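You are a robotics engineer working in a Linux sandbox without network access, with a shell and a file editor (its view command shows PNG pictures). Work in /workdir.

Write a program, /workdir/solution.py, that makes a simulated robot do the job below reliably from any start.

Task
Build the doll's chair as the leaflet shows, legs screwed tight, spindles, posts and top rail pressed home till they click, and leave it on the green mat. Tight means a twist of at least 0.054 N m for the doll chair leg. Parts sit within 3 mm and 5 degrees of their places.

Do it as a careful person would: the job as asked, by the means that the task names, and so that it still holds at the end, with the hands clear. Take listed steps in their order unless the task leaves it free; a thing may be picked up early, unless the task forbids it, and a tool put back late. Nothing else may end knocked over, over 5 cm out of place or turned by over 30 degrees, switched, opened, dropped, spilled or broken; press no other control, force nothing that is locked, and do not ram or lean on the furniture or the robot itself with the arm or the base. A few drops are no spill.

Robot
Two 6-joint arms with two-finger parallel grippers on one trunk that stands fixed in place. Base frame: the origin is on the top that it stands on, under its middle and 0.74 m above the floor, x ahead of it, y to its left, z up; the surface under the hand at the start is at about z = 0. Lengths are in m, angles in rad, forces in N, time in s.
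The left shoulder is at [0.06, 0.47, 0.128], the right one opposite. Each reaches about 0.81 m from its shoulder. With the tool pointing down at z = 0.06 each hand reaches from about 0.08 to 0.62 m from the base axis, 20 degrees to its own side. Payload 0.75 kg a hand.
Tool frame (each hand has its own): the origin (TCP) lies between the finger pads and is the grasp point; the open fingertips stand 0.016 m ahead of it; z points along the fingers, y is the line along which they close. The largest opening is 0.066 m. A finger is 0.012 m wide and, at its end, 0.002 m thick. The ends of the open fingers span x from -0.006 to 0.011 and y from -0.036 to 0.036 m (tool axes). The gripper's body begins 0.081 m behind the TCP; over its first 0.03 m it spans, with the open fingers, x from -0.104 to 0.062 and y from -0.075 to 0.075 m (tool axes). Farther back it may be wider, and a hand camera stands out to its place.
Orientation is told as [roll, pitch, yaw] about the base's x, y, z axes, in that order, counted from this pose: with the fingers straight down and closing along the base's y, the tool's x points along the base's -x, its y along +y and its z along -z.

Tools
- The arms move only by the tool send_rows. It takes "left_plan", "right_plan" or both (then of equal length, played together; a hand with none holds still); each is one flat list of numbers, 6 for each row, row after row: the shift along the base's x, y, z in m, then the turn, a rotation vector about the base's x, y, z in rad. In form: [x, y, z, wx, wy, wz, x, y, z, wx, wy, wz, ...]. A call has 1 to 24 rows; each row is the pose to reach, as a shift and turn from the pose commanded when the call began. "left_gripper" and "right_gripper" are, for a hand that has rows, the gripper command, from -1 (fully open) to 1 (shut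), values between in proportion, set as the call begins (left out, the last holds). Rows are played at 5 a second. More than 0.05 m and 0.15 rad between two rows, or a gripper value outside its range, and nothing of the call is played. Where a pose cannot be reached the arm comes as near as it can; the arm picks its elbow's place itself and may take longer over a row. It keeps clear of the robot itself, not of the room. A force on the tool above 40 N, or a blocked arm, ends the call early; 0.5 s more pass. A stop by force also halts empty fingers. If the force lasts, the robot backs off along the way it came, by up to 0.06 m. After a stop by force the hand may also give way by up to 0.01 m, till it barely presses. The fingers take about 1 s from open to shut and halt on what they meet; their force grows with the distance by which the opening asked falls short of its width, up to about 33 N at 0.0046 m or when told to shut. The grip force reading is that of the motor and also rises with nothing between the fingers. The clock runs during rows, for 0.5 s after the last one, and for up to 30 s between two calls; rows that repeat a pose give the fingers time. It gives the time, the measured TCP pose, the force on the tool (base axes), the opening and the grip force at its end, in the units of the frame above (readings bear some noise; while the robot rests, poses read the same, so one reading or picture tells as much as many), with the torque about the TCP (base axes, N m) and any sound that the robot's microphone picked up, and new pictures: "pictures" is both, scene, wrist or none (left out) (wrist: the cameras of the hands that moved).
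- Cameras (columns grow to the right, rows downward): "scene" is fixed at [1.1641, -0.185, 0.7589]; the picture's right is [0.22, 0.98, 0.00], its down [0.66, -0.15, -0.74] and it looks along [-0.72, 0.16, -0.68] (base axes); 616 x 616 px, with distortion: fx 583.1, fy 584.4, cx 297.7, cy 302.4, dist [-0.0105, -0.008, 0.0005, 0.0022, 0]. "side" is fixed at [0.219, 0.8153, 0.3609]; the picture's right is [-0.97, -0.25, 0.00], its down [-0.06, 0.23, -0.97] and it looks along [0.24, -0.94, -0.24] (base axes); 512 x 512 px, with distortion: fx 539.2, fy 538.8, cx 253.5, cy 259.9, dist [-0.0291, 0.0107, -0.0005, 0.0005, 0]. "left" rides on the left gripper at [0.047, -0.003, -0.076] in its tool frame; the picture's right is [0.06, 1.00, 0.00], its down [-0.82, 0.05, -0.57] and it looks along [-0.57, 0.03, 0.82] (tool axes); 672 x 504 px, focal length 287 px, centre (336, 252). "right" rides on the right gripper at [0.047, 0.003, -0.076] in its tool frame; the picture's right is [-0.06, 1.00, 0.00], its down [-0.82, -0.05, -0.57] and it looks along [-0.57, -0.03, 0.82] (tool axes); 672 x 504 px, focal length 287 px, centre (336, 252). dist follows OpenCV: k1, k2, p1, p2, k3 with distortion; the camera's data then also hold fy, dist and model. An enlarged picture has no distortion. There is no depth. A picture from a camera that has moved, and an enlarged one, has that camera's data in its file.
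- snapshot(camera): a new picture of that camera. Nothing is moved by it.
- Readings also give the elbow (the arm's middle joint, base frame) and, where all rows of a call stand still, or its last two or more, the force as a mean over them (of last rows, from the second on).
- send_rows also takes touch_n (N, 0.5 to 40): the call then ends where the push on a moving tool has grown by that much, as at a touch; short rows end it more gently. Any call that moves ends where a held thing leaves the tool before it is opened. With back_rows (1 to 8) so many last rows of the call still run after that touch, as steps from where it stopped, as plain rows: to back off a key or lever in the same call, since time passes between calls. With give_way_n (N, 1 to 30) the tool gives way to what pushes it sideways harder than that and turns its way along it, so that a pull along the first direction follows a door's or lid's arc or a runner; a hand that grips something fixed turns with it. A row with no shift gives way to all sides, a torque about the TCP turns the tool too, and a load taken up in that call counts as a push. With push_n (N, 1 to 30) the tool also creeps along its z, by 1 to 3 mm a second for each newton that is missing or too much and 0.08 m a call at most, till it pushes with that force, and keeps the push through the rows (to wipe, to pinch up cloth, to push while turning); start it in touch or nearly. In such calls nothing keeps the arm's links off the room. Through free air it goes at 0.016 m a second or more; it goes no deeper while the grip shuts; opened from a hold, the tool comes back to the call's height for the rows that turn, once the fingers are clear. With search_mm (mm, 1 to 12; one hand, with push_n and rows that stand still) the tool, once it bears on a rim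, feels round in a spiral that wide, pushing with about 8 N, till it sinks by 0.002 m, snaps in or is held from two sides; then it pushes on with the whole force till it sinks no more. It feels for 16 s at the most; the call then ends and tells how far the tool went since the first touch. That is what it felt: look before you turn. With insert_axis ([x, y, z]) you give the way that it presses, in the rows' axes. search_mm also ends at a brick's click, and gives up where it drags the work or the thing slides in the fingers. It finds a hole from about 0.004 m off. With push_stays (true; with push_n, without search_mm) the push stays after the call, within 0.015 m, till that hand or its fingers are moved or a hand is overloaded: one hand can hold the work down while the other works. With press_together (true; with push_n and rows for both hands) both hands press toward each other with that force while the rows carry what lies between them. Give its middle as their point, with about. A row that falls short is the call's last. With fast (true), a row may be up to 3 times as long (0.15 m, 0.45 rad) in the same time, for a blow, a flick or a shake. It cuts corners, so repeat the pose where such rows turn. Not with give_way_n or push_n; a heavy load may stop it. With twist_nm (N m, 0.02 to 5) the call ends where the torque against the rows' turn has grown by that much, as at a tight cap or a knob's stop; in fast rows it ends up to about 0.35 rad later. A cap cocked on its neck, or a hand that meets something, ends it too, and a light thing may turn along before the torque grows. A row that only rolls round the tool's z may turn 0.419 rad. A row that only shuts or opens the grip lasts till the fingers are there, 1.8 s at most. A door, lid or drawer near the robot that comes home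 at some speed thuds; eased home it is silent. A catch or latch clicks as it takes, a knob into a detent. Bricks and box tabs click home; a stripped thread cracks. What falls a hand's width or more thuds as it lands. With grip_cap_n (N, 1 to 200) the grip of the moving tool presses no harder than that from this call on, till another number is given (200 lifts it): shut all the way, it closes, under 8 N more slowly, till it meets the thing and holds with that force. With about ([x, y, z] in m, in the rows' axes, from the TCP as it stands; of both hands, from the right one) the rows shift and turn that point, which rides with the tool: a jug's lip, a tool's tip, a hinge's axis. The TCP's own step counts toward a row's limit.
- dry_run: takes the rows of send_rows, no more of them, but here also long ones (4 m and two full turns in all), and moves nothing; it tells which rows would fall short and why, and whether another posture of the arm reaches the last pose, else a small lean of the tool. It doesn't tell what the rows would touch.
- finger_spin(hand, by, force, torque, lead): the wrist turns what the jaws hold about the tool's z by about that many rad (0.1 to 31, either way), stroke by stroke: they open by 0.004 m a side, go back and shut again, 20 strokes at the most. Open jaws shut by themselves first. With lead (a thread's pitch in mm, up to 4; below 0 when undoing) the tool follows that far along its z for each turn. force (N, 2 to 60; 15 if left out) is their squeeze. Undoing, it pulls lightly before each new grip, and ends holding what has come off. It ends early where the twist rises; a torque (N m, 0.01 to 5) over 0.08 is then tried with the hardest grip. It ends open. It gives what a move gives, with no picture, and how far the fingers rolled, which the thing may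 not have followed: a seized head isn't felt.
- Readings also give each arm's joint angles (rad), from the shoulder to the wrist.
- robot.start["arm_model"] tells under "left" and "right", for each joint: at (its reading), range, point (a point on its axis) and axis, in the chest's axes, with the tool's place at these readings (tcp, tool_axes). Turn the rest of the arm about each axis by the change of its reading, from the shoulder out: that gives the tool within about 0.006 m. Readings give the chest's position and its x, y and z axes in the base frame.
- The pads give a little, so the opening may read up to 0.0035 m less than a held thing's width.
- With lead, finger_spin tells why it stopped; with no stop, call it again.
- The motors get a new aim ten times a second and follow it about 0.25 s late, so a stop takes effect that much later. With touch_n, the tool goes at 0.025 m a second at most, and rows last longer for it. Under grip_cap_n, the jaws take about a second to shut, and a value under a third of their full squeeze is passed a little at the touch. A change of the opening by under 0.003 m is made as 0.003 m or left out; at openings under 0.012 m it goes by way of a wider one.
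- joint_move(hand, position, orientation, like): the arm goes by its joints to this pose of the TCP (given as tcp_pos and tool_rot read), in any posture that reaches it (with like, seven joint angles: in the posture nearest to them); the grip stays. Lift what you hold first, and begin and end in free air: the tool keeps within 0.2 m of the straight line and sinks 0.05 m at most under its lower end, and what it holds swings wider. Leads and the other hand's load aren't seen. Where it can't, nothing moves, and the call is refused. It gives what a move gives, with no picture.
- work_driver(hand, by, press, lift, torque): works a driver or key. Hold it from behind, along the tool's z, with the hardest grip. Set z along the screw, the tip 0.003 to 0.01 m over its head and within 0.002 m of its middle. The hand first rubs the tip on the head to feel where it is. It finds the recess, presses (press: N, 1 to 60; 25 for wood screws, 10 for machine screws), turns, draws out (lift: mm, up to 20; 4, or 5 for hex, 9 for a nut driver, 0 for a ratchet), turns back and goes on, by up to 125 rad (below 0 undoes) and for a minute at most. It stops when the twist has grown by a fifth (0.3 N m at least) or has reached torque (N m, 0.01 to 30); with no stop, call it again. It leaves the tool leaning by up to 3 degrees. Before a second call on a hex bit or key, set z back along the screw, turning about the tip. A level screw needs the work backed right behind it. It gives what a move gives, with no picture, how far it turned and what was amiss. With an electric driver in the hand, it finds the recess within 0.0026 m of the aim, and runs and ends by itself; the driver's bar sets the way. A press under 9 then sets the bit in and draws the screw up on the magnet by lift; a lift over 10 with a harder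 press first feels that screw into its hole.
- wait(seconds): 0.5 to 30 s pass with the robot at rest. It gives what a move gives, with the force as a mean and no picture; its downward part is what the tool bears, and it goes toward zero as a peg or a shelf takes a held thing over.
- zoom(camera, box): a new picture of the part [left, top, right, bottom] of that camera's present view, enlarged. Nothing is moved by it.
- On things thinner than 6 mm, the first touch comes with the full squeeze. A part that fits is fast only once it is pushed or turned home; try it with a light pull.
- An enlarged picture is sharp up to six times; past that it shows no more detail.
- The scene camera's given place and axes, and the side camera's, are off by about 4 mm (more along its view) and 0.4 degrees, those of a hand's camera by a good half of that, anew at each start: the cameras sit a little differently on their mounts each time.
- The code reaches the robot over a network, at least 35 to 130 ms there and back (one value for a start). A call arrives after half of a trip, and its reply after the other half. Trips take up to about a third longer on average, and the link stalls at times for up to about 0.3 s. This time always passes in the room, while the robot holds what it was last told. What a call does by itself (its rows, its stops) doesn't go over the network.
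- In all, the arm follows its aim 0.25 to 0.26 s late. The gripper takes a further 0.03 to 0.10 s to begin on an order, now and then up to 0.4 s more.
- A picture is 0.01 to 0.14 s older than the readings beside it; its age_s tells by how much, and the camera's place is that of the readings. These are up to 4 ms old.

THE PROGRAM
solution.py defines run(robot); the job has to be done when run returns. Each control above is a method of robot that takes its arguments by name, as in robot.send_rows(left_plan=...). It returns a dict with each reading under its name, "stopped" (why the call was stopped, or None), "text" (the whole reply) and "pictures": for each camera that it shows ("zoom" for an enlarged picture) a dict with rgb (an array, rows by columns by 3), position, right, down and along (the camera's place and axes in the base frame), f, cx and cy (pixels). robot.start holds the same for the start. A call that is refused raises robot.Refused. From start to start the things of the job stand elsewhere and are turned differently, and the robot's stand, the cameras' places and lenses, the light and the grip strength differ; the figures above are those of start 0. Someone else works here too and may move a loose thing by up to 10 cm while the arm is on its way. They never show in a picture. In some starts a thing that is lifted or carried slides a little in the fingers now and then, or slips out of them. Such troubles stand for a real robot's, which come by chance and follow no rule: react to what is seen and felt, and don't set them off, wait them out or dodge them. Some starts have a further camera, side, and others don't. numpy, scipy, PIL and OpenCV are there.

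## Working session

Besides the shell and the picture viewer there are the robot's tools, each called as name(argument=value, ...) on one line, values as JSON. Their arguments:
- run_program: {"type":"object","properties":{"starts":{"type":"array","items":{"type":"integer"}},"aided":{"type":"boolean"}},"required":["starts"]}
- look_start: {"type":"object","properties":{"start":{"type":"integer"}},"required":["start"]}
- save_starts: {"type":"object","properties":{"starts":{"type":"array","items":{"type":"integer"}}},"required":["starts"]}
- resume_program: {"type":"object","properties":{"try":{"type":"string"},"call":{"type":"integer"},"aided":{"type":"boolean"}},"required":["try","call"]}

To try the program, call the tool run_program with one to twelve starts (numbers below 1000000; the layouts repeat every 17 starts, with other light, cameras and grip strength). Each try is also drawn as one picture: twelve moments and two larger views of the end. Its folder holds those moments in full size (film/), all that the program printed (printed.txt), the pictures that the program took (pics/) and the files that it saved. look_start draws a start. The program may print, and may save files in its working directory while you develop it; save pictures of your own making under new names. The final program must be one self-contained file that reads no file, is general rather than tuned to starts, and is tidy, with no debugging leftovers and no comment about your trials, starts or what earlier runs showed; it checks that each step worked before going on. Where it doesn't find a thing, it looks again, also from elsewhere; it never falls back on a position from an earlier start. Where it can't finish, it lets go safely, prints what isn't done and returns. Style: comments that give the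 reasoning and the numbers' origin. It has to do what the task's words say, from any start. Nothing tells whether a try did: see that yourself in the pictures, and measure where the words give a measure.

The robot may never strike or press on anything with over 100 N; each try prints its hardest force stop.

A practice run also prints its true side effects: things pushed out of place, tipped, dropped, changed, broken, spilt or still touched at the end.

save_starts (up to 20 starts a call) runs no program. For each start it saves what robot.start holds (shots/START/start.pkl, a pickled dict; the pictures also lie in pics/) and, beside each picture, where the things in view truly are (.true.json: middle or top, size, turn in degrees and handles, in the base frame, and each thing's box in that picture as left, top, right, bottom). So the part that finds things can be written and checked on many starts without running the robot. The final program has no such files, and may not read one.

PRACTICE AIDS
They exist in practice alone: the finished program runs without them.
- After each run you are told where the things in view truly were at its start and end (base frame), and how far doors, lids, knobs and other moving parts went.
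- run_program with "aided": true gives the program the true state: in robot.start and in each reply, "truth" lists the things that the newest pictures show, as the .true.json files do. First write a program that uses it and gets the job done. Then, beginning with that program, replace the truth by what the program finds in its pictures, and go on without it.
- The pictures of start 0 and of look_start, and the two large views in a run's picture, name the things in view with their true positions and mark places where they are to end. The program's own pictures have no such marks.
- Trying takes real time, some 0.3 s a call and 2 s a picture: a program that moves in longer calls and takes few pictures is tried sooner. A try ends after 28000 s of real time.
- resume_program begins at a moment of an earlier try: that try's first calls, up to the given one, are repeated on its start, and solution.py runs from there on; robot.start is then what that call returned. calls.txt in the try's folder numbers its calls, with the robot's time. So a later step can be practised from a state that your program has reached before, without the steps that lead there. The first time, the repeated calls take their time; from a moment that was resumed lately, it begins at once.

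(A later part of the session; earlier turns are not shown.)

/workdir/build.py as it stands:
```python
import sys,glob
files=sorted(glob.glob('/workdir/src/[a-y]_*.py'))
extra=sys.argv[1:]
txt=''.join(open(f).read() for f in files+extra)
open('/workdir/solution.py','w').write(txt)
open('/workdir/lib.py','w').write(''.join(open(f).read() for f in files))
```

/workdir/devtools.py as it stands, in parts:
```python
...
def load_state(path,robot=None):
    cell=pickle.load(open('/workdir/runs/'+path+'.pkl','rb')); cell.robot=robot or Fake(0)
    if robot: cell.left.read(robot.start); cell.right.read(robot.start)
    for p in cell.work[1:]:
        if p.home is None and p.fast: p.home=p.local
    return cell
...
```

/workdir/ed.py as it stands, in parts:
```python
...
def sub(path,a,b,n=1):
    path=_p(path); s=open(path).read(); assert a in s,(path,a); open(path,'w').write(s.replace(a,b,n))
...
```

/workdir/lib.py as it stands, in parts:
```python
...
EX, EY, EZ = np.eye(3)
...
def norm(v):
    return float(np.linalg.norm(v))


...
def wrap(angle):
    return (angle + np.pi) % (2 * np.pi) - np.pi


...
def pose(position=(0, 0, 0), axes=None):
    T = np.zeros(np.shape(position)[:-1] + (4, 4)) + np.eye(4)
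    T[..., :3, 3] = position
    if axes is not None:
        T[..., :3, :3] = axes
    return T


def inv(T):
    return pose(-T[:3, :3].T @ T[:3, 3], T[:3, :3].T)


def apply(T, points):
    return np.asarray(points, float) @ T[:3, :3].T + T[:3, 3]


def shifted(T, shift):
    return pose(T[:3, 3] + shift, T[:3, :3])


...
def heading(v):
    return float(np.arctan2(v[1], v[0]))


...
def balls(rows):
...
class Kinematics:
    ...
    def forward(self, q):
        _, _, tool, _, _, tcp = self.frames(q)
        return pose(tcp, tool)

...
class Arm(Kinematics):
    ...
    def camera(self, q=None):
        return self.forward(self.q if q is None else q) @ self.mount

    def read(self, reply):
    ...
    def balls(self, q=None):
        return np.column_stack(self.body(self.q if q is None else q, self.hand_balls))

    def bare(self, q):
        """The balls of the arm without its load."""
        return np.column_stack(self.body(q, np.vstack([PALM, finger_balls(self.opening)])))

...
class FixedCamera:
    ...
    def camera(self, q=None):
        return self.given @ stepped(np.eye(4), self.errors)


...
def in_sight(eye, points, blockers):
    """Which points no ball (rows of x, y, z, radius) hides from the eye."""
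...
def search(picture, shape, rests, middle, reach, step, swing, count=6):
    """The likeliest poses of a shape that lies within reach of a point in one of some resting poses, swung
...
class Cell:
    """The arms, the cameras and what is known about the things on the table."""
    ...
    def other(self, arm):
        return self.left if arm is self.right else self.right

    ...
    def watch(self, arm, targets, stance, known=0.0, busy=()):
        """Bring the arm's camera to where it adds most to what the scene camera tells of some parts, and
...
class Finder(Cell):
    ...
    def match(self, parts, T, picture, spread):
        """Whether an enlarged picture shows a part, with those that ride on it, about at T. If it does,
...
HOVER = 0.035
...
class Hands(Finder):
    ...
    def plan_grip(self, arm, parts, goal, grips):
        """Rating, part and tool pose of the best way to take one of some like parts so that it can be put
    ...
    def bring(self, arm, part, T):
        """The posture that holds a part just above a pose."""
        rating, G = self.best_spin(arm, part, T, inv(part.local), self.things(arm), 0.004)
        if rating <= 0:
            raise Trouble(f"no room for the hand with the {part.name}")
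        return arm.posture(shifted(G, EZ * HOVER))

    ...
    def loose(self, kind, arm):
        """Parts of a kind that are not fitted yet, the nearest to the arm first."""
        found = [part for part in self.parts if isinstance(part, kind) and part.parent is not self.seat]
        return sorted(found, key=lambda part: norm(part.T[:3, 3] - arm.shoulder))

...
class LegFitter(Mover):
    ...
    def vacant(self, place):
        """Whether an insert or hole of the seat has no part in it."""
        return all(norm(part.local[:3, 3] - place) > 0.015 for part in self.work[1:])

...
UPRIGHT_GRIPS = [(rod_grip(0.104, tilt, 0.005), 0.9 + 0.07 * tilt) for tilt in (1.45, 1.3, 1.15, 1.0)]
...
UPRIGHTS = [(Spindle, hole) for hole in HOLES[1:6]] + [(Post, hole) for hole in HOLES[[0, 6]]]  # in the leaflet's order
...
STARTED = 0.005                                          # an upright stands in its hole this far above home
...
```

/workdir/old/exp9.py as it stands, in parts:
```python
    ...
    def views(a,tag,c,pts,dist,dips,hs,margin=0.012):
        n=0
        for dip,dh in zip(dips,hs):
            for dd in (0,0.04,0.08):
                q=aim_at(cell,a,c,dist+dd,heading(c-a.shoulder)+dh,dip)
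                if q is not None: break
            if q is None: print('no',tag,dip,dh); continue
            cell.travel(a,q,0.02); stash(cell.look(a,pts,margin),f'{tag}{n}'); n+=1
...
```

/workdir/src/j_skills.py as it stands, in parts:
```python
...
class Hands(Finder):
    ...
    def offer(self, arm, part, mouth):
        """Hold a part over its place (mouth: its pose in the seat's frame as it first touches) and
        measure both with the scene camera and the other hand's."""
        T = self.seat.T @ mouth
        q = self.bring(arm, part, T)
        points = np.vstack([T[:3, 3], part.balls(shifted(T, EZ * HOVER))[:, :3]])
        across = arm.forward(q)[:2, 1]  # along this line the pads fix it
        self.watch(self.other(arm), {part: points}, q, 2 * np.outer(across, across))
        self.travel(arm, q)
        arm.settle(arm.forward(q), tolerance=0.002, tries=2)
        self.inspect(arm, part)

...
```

View /workdir/view/a.png

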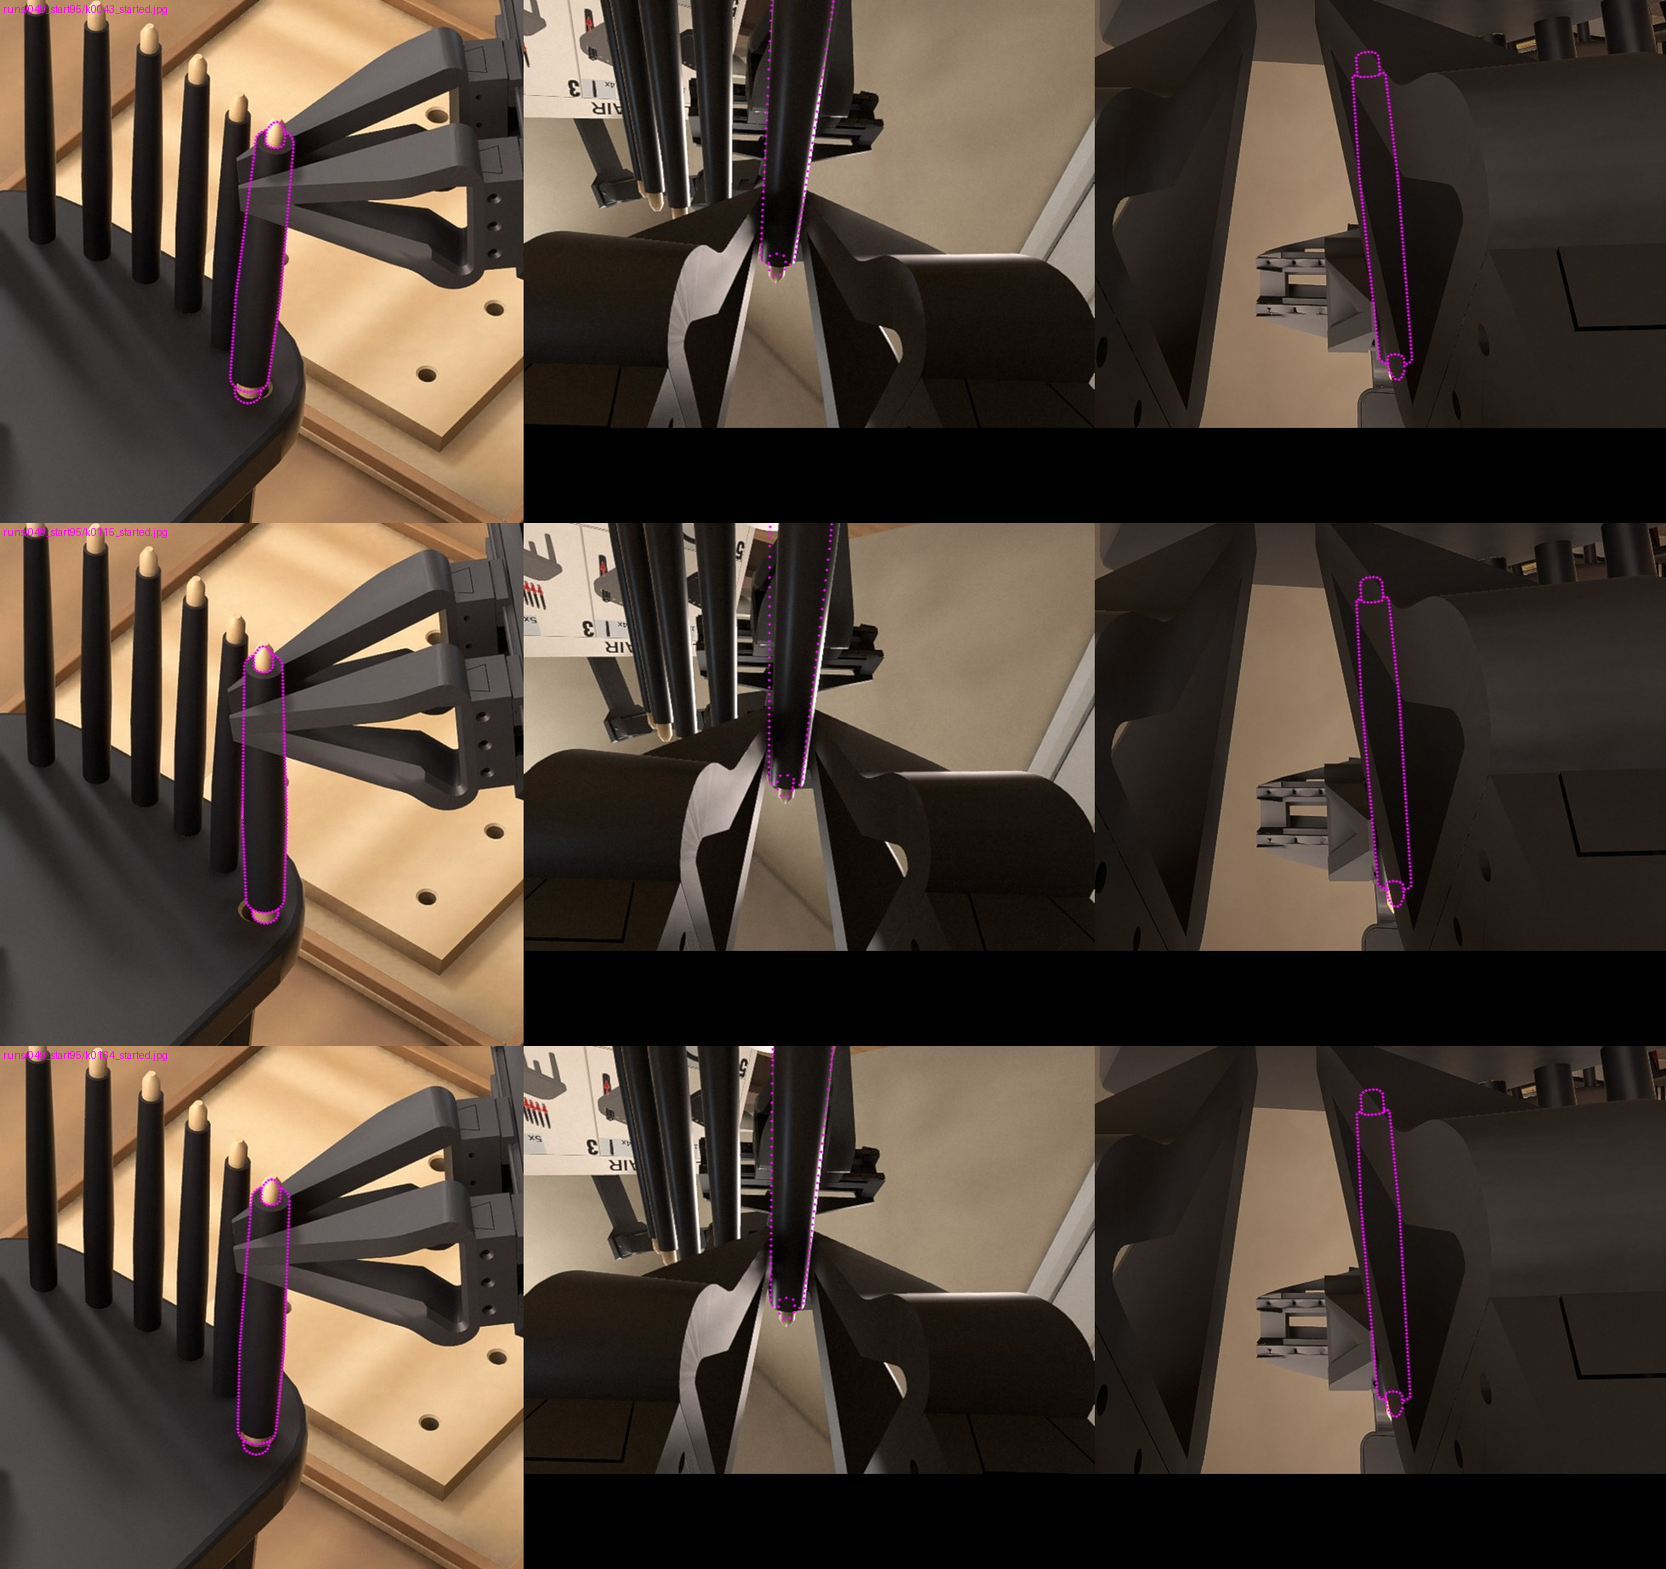

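```bash
cd /workdir; python3 - <<'E'
import glob,re,numpy as np
for d in sorted(glob.glob('runs/04[36]_start*')):
    try: L=open(d+'/notes.txt').read().split('\n')
    except: continue
    out=[];seq=[];on=False;st=None
    for l in L:
        if '] started ' in l: on=True;seq=[];st=[float(x) for x in re.search(r'started \[(.*?)\]',l).group(1).split(',')][2]
        m=re.search(r'push (\d+) \[(.*?)\]',l)
        if m and on: seq.append((int(m.group(1)),float(m.group(2).split(',')[2])))
        if 'pressed' in l and on:
            on=False; z=dict(seq); f=seq[-1][0]
            out.append(f"{f}({z.get(21,np.nan)-z.get(12,np.nan):.1f})")
    print(d[5:],' '.join(out))
E
grep -n "def insight" -A16 src/i_cell.py; grep -n "def blockers" -A14 src/i_cell.py; grep -n "def viewpoints" -A22 src/i_cell.py
```

```text
043_start42 33(0.4) 33(1.4) 33(2.3) 30(0.5) 30(0.6) 27(1.6) 21(4.5)
043_start44 21(4.7) 27(2.0) 36(0.5) 24(1.2) 27(0.4) 24(3.3) 18(nan)
043_start46 27(1.8) 27(1.2) 21(4.5) 30(0.9) 36(0.2) 24(3.4) 27(1.1)
043_start48 18(nan) 24(1.8) 30(0.1) 30(0.1) 24(3.3) 30(0.4) 33(1.1)
043_start49 27(0.6) 24(1.6) 30(0.0) 21(5.1) 30(0.5) 24(1.7) 33(0.2)
043_start50 15(nan) 27(1.7) 30(0.4) 27(1.1) 30(0.2) 27(1.7) 30(0.3)
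043_start51 30(0.9) 24(2.5) 27(0.4) 15(nan) 30(0.3) 30(1.2) 24(3.6)
043_start52 21(3.6) 36(0.2) 24(0.6) 21(4.6) 30(0.0) 21(3.8) 21(4.3)
046_start86 15(nan) 21(5.0) 30(0.4) 24(3.1) 33(0.3) 18(nan) 27(0.4)
046_start88 24(0.2) 24(0.4) 24(0.4) 33(0.3) 30(1.2) 33(1.6) 27(0.3)
046_start90 33(0.3) 21(4.4) 27(0.1) 33(0.2) 27(1.5) 27(0.8) 21(4.8)
046_start91 24(1.5) 33(0.6) 27(0.6) 30(0.5) 33(0.7) 18(nan) 30(0.5)
046_start92 18(nan) 24(0.0) 18(nan) 30(0.5) 30(0.9) 24(1.1) 33(0.3)
046_start93 33(0.0) 30(1.2) 30(0.5) 33(0.2) 30(0.1) 15(nan) 27(0.5)
046_start94 30(0.0) 27(1.3) 21(3.9) 30(0.2) 33(-0.1) 18(nan) 24(1.1)
046_start95 18(nan) 30(0.0) 33(0.4) 33(0.5) 36(1.4) 33(1.6) 33(0.2)
046_start96 21(5.0) 21(5.0) 21(3.6) 21(4.7) 30(0.9) 21(6.2) 21(4.9)
046_start97 27(0.6) 24(0.5) 30(0.6) 27(1.4) 33(1.0) 27(0.6) 30(0.5)
046_start98 21(4.9) 33(0.4) 30(0.9) 33(0.1) 33(0.2) 30(0.3) 21(4.0)
105:    def insight(self, eye, targets, hands):
106-        """What a camera at the eye can tell of the level place of some parts (each with its points), as
107-        information matrices. It tells nothing along its line of sight or of what is hidden, and little of
108-        what has something dark close behind it."""
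109-        found = []
110-        for part, points in targets.items():
111-            others = np.vstack([hands] + [other.balls() for other in self.parts
112-                                          if not (other.rides_with(part) or other.lost)])
113-            seen = 0.3 * in_sight(eye, points, others) + 0.7 * in_sight(eye, points + 0.1 * unit(points - eye), others)
114-            across = unit(np.cross(points.mean(0) - eye, EZ))[:2]
115-            found.append(seen.mean() * np.outer(across, across))
116-        return np.array(found)
117-
118-    def watch(self, arm, targets, stance, known=0.0, busy=()):
119-        """Bring the arm's camera to where it adds most to what the scene camera tells of some parts, and
120-        to what is known anyway. The other arm will be in a stance, and needs more room for the balls busy.
121-        Gives what the camera adds."""
53:    def blockers(self, but=()):
54-        """Balls of all that may hide the parts named from a camera."""
55-        arms = [arm.bare(arm.q) for arm in self.arms]
56-        return np.vstack(arms + [part.balls() for part in self.parts if part not in but and not part.lost])
57-
58-    def look(self, owner, points=None, margin=0.01):
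59-        """A new picture, enlarged on the points if there are any."""
60-        if points is None:
61-            return Picture(self.call("snapshot", camera=owner.name)["pictures"][owner.name], owner)
62-        view, points = owner.lens.placed(owner.camera()), np.reshape(points, (-1, 3))
63-        pixels = view.project(points)
64-        low, high = np.clip([pixels.min(0), pixels.max(0)], 0, view.size)
65-        share = np.max((high - low + 2 * margin / abs(view.pixel(points.mean(0)))) / view.size)
66-        span = view.size * np.clip(share, 1 / 6, 0.95)  # sharp up to six times
67-        corner = np.clip((low + high - span) / 2, 0, view.size - span)
83:    def viewpoints(self, arm, points, ranges, dips, count, obstacles):
84-        """Random free postures whose camera has the points in its picture, clear of its own fingers,
85-        from a range of distances and of angles below the level."""
86-        middle, hand, found = points.mean(0), arm.hand_balls, []
87-        fingers = finger_balls(arm.opening) + [0, 0, 0, 0.003]
88-        for _ in range(60 * count):
89-            axes = tool_axes(heading(middle - arm.shoulder) + self.draw.uniform(-1.2, 1.2),
90-                             self.draw.uniform(max(1.1 - dips[1], 0), 1.7 - dips[0]), self.draw.uniform(-3, 3))
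91-            sight = axes @ unit([self.draw.uniform(-0.6, -0.15), self.draw.uniform(-0.25, 0.25), 1])
92-            T = pose(middle - sight * self.draw.uniform(*ranges) - axes @ arm.mount[:3, 3], axes)
93-            q = arm.posture(T) if dips[0] < np.arcsin(-sight[2]) < dips[1] else None
94-            if q is None or q[4] < 0.35 or abs(q[3]) > 1.6:
95-                continue
96-            view = arm.lens.placed(T @ arm.mount)
97-            if (view.inside(view.project(points), 20).all()
98-                    and in_sight(arm.mount[:3, 3], apply(inv(T), points), fingers).all()
99-                    and arm.clearance(q, obstacles, hand) > 0.04):
100-                found.append(q)
101-                if len(found) == count:
102-                    break
103-        return found
104-
105-    def insight(self, eye, targets, hands):
```

```bash
cd /workdir; cat > /tmp/t_view.py <<'E'
import sys,glob,re; sys.path.insert(0,'/workdir')
from devtools import *
from multiprocessing import Pool
Cell.note=lambda *a:None
def one(d):
    L=open(d+'/notes.txt').read().split('\n'); out=[]
    for l in L:
        m=re.match(r'\[(\d+) .*== fitting a (spindle|post)',l)
        if not m: continue
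        try: c=load_state(d[5:]+f'/s{int(m.group(1)):04d}')
        except Exception as e: continue
        todo=[(k,h) for k,h in UPRIGHTS if c.vacant(h)]
        if not todo: continue
        kind,hole=todo[0]; idx=7-len(todo); arm=c.left
        goal=c.seat.T@pose(hole+EZ*(STARTED-kind.shank))
        r,part,G=c.plan_grip(arm,c.loose(kind,arm),goal,UPRIGHT_GRIPS)
        if part is None: continue
        part.local,part.parent=inv(G)@part.T,arm; arm.opening=part.width
        T=c.seat.T@pose(hole); q=c.bring(arm,part,T)
        points=np.vstack([T[:3,3],part.balls(shifted(T,EZ*HOVER))[:,:3]]); across=arm.forward(q)[:2,1]
        res=[]
        for w in (2,0.3,0):
            got=[]; c.travel=lambda a,qq,*x,**k:got.append(qq); c.draw=np.random.default_rng(1)
            c.watch(c.right,{part:points},q,w*np.outer(across,across))
            eye=c.right.camera(got[0])[:3,3]; s=c.scene.camera()[:3,3]
            a=abs(np.degrees(wrap(heading(T[:3,3]-eye)-heading(T[:3,3]-s)))); a=min(a,180-a)
            others=np.vstack([arm.bare(q)]+[o.balls() for o in c.parts if o is not part])
            low=apply(T,[[0,0,z] for z in (.012,.02,.03,.04,.05)])
            res.append((round(a),round(in_sight(eye,low,others).mean(),1),round(float(in_sight(s,low,np.vstack([others,c.right.bare(got[0])])).mean()),1),round(norm(eye-T[:3,3]),2)))
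        b=abs(np.degrees(wrap(heading(across)-heading(T[:3,3]-s)))); b=min(b,180-b)
        out.append((d[-2:],idx,round(b),res))
    return out
if __name__=='__main__':
    R=sum(Pool(4).map(one,sorted(glob.glob('runs/046_start*'))),[])
    pickle.dump(R,open('/tmp/views.pkl','wb'))
    for i in range(7):
        X=np.array([r[3] for r in R if r[1]==i],float)
        print(i,len(X),'pads vs scene',np.median([r[2] for r in R if r[1]==i]),[(np.percentile(X[:,k,0],[0,50]).tolist(),X[:,k,1].mean().round(2),X[:,k,2].mean().round(2),X[:,k,3].mean().round(2)) for k in range(3)])
E
nproc; OMP_NUM_THREADS=1 timeout 560 python3 /tmp/t_view.py
```

```text
2
0 11 pads vs scene 23.0 [([6.0, 49.0], 1.0, 0.91, 0.28), ([52.0, 78.0], 1.0, 0.91, 0.26), ([34.0, 82.0], 1.0, 0.91, 0.26)]
1 11 pads vs scene 25.0 [([9.0, 43.0], 1.0, 0.91, 0.27), ([53.0, 78.0], 1.0, 0.91, 0.29), ([65.0, 80.0], 1.0, 0.91, 0.31)]
2 11 pads vs scene 15.0 [([21.0, 43.0], 1.0, 0.91, 0.27), ([71.0, 78.0], 1.0, 0.91, 0.3), ([71.0, 85.0], 1.0, 0.91, 0.31)]
3 11 pads vs scene 21.0 [([8.0, 22.0], 1.0, 0.91, 0.27), ([74.0, 86.0], 1.0, 0.91, 0.3), ([74.0, 86.0], 1.0, 0.91, 0.31)]
4 11 pads vs scene 13.0 [([2.0, 23.0], 1.0, 0.91, 0.28), ([70.0, 78.0], 1.0, 0.91, 0.31), ([70.0, 78.0], 1.0, 0.91, 0.3)]
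5 11 pads vs scene 79.0 [([13.0, 82.0], 1.0, 0.91, 0.29), ([56.0, 84.0], 1.0, 0.91, 0.29), ([56.0, 85.0], 1.0, 0.91, 0.29)]
6 11 pads vs scene 5.0 [([35.0, 58.0], 1.0, 0.91, 0.32), ([35.0, 79.0], 1.0, 0.91, 0.28), ([35.0, 81.0], 1.0, 0.91, 0.3)]
```

```bash
cd /workdir; cat > /tmp/p.py <<'E'
from ed import *
sub('j_skills.py','''        across = arm.forward(q)[:2, 1]  # along this line the pads fix it
        self.watch(self.other(arm), {part: points}, q, 2 * np.outer(across, across))
''','''        across = arm.forward(q)[:2, 1]  # along this line the pads fix it, but only loosely so far from the grip
        self.watch(self.other(arm), {part: points}, q, 0.3 * np.outer(across, across))
''')
E
cat ed.py | head -20; PYTHONPATH=. python3 /tmp/p.py; grep -n "0.3 \* np.outer" src/j_skills.py
cat > solution.py <<'E'
def run(robot):
    print(robot.start["text"][:1500])
    robot.snapshot(camera="scene")
E
```

```text
def _p(path): return '/workdir/'+path if '.' in path else f'/workdir/src/{path}.py'
def sub(path,a,b,n=1):
    path=_p(path); s=open(path).read(); assert a in s,(path,a); open(path,'w').write(s.replace(a,b,n))
def cut(path,a,b,new):
    """replace from the start of a up to (not including) b; b None = end of file"""
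    path=_p(path); s=open(path).read(); i=s.index(a); j=len(s) if b is None else s.index(b,i+1)
    open(path,'w').write(s[:i]+new+s[j:])Traceback (most recent call last):
  File "/tmp/p.py", line 2, in <module>
    sub('j_skills.py','''        across = arm.forward(q)[:2, 1]  # along this line the pads fix it
    ~~~^^^^^^^^^^^^^^^^^^^^^^^^^^^^^^^^^^^^^^^^^^^^^^^^^^^^^^^^^^^^^^^^^^^^^^^^^^^^^^^^^^^^^^^^^^^
            self.watch(self.other(arm), {part: points}, q, 2 * np.outer(across, across))
            ^^^^^^^^^^^^^^^^^^^^^^^^^^^^^^^^^^^^^^^^^^^^^^^^^^^^^^^^^^^^^^^^^^^^^^^^^^^^
    ''','''        across = arm.forward(q)[:2, 1]  # along this line the pads fix it, but only loosely so far from the grip
    ^^^^^^^^^^^^^^^^^^^^^^^^^^^^^^^^^^^^^^^^^^^^^^^^^^^^^^^^^^^^^^^^^^^^^^^^^^^^^^^^^^^^^^^^^^^^^^^^^^^^^^^^^^^^^^^^^^^^^^^
            self.watch(self.other(arm), {part: points}, q, 0.3 * np.outer(across, across))
            ^^^^^^^^^^^^^^^^^^^^^^^^^^^^^^^^^^^^^^^^^^^^^^^^^^^^^^^^^^^^^^^^^^^^^^^^^^^^^^
    ''')
    ^^^^
  File "/workdir/ed.py", line 3, in sub
    path=_p(path); s=open(path).read(); assert a in s,(path,a); open(path,'w').write(s.replace(a,b,n))
                     ~~~~^^^^^^
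FileNotFoundError: [Errno 2] No such file or directory: '/workdir/j_skills.py'
```

resume_program(try="047_start105", call=739)

```text
start 105: the program ran to its end; ended at 1103 s after 1 calls; force stops 0; side effects: none; picture: runs/050_start105/film.png
truly, at the start (base frame, m): green mat top [0.435, -0.071, 0.005], turned -62.0 degrees; doll chair seat middle [0.435, -0.071, 0.016], turned -62.0 degrees; doll chair leg middle [0.753, -0.268, 0.074], turned 136.0 degrees; doll chair leg middle [0.688, -0.205, 0.074], turned 136.0 degrees; doll chair leg middle [0.701, -0.322, 0.074], turned 136.0 degrees; doll chair leg middle [0.636, -0.259, 0.074], turned 136.0 degrees; corner post middle [0.247, 0.079, 0.069], turned 128.0 degrees; thin spindle middle [0.328, 0.122, 0.069], turned 128.0 degrees; thin spindle middle [0.297, 0.162, 0.069], turned 128.0 degrees; thin spindle middle [0.211, 0.127, 0.069], turned 128.0 degrees; thin spindle middle [0.267, 0.202, 0.069], turned 128.0 degrees; thin spindle middle [0.236, 0.241, 0.069], turned 128.0 degrees; corner post middle [0.174, 0.175, 0.069], turned 128.0 degrees; top rail middle [0.579, -0.38, 0.021], turned 124.0 degrees; leaflet middle [0.168, -0.244, 0.133], turned 126.0 degrees; spindle tray middle [0.227, 0.139, 0.008], turned 128.0 degrees
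truly, at the end (base frame, m): green mat top [0.435, -0.071, 0.005], turned -62.0 degrees; doll chair seat middle [0.424, -0.047, 0.141], turned 35.0 degrees; doll chair leg middle [0.358, -0.045, 0.071], turned -57.0 degrees; doll chair leg middle [0.404, -0.12, 0.071], turned 39.0 degrees; doll chair leg middle [0.499, -0.053, 0.071], turned 35.0 degrees; doll chair leg middle [0.443, 0.015, 0.071], turned -173.0 degrees; corner post middle [0.247, 0.079, 0.069], turned 128.0 degrees; thin spindle middle [0.328, 0.122, 0.069], turned 128.0 degrees; thin spindle middle [0.297, 0.162, 0.069], turned 128.0 degrees; thin spindle middle [0.211, 0.127, 0.069], turned 128.0 degrees; thin spindle middle [0.267, 0.202, 0.069], turned 128.0 degrees; thin spindle middle [0.236, 0.241, 0.069], turned 128.0 degrees; corner post middle [0.174, 0.175, 0.069], turned 128.0 degrees; top rail middle [0.544, -0.392, 0.021], turned 124.0 degrees; spindle tray middle [0.227, 0.139, 0.008], turned 128.0 degrees; yellow t-shirt middle [-0.109, 0.226, 0.023], its own corners (two of the hem, then the upper outer ends) [[-0.185, 0.275, 0.002], [-0.178, 0.183, 0.015], [-0.131, 0.124, 0.011], [-0.062, 0.322, 0.001]], the middle of its top edge [-0.056, 0.126, 0.014], 24% lying open
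t: 1102.5
left_tcp_pos: [0.1429, 0.3804, 0.1107]
left_tool_rot: [-0.182, 0.476, 2.534]
left_contact_force: [0.2, -1.9, 2.5]
left_wrist_torque: [-0.05, 0.08, -0.01]
left_gripper_width: 0.0497
left_grasp_force: 0.0
left_joint angles: [1.738, -1.035, 0.0, 2.765, -0.515, 1.403, -1.881]
left_elbow: [0.0981, 0.694, 0.3321]
left hand out of reach, approached as far as the arm can: row 18 (row 18: the arm would meet the robot's body; short by 0.002 m and 0.087 rad)
right_tcp_pos: [0.2492, -0.0083, 0.2941]
right_tool_rot: [0.25, -0.099, 1.131]
right_contact_force: [1.0, -0.2, -0.1]
right_wrist_torque: [-0.06, 0.0, 0.0]
right_gripper_width: 0.0659
right_grasp_force: 0.1
right_joint angles: [1.08, 0.586, 0.0, 0.492, 0.276, 1.963, 0.056]
right_elbow: [0.161, -0.28, 0.345]
left joints allow a turn about the tool's z of: [0.0, -0.175]
chest position: [-0.0001, -0.0002, 0.1278]
chest axes: [[1.0, 0.0, 0.0], [0.0, 1.0, 0.0], [0.0, 0.0, 1.0]]
```

```bash
cd /workdir; cp old/solution_047.py solution.py
sed -i "s/'j_skills.py'/'j_skills'/" /tmp/p.py; PYTHONPATH=. python3 /tmp/p.py; diff -r src old/src_ctx12b; sed -n 1,116p src/b_arm.py | grep -n "low\|high\|def room" ; grep -n "def obstacles" -A16 src/i_cell.py; grep -n "def things" -A12 src/i_cell.py; grep -n "def posture" -A26 src/b_arm.py; grep -n "def body" -A16 src/b_arm.py; grep -l "meet the robot" runs/04[0-6]*/notes.txt | wc -l;  grep -h "meet the robot" runs/04[0-6]*/notes.txt | cut -c1-220 | head
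```

```text
diff -r src/j_skills.py old/src_ctx12b/j_skills.py
184,185c184,185
<         across = arm.forward(q)[:2, 1]  # along this line the pads fix it, but only loosely so far from the grip
<         self.watch(self.other(arm), {part: points}, q, 0.3 * np.outer(across, across))
---
>         across = arm.forward(q)[:2, 1]  # along this line the pads fix it
>         self.watch(self.other(arm), {part: points}, q, 2 * np.outer(across, across))
53:        self.low, self.high = limits[:, 0] + 0.06, limits[:, 1] - 0.06
55:        self.low[2] = self.bend + 0.22
56:        self.low[4] = 0.2  # a straight wrist is singular
102:    def room(self, q):
104:        return min(np.min(q - self.low), np.min(self.high - q))
41:    def obstacles(self, arm):
42-        return self.things(arm) + [balls(self.other(arm).balls())]
43-
44-    def load(self, arm):
45-        return next((part for part in self.parts if part.parent is arm), None)
46-
47-    def floor(self, point):
48-        """Height of the mat, a tray's floor or its rack under a point, else of the table."""
49-        places = [(part, apply(inv(part.T), point) * [1, 1, 0]) for part in self.parts if isinstance(part, (Mat, Tray))]
50-        return max([RACK_TOP if isinstance(part, Tray) and type(part).rack(at) < 0 else part.floor
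51-                    for part, at in places if np.all(np.abs(at[:2]) < part.half)], default=0.0)
52-
53-    def blockers(self, but=()):
54-        """Balls of all that may hide the parts named from a camera."""
55-        arms = [arm.bare(arm.q) for arm in self.arms]
56-        return np.vstack(arms + [part.balls() for part in self.parts if part not in but and not part.lost])
57-
35:    def things(self, arm, but=()):
36-        """What the arm must keep off, apart from the other arm."""
37-        unknown = [] if self.leaflet in self.parts else [block(pose([0.55, 0, 0]), [0.76, 1.2, 0.54])]
38-        return FIXTURES + unknown + [part.obstacle() for part in self.parts
39-                                     if not (part.rides_with(arm) or part in but or part.lost)]
40-
41-    def obstacles(self, arm):
42-        return self.things(arm) + [balls(self.other(arm).balls())]
43-
44-    def load(self, arm):
45-        return next((part for part in self.parts if part.parent is arm), None)
46-
47-    def floor(self, point):
106:    def posture(self, T):
107-        """The working posture (wrist bent down) for a tool pose, or None."""
108-        found = self.solutions(T)
109-        return found[0] if found and self.room(found[0]) > 0 else None
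110-
111-    def body(self, q, tool_balls):
112-        """Centres (..., n, 3) and radii (n) of balls that fill the arm and its hand."""
113-        upper, fore, tool, elbow, _, tcp = self.frames(q)
114-        links = ((upper, self.shoulder, UPPER_ARM), (fore, elbow, FOREARM), (tool, tcp, tool_balls))
115-        centres = [np.asarray(at)[..., None, :] + b[:, :3] @ np.swapaxes(R, -1, -2) for R, at, b in links]
116-        return np.concatenate(centres, axis=-2), np.concatenate([b[:, 3] for _, _, b in links])
111:    def body(self, q, tool_balls):
112-        """Centres (..., n, 3) and radii (n) of balls that fill the arm and its hand."""
113-        upper, fore, tool, elbow, _, tcp = self.frames(q)
114-        links = ((upper, self.shoulder, UPPER_ARM), (fore, elbow, FOREARM), (tool, tcp, tool_balls))
115-        centres = [np.asarray(at)[..., None, :] + b[:, :3] @ np.swapaxes(R, -1, -2) for R, at, b in links]
116-        return np.concatenate(centres, axis=-2), np.concatenate([b[:, 3] for _, _, b in links])
0
```

```bash
cd /workdir; python3 build.py && cp e1.py solution.py; rm -rf old/src_ctx13a; cp -r src old/src_ctx13a; cat solution.py
```

```text
import sys; sys.path.insert(0,'/workdir')
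from devtools import *
@guarded
def run(robot):
    Job(robot).build()
```

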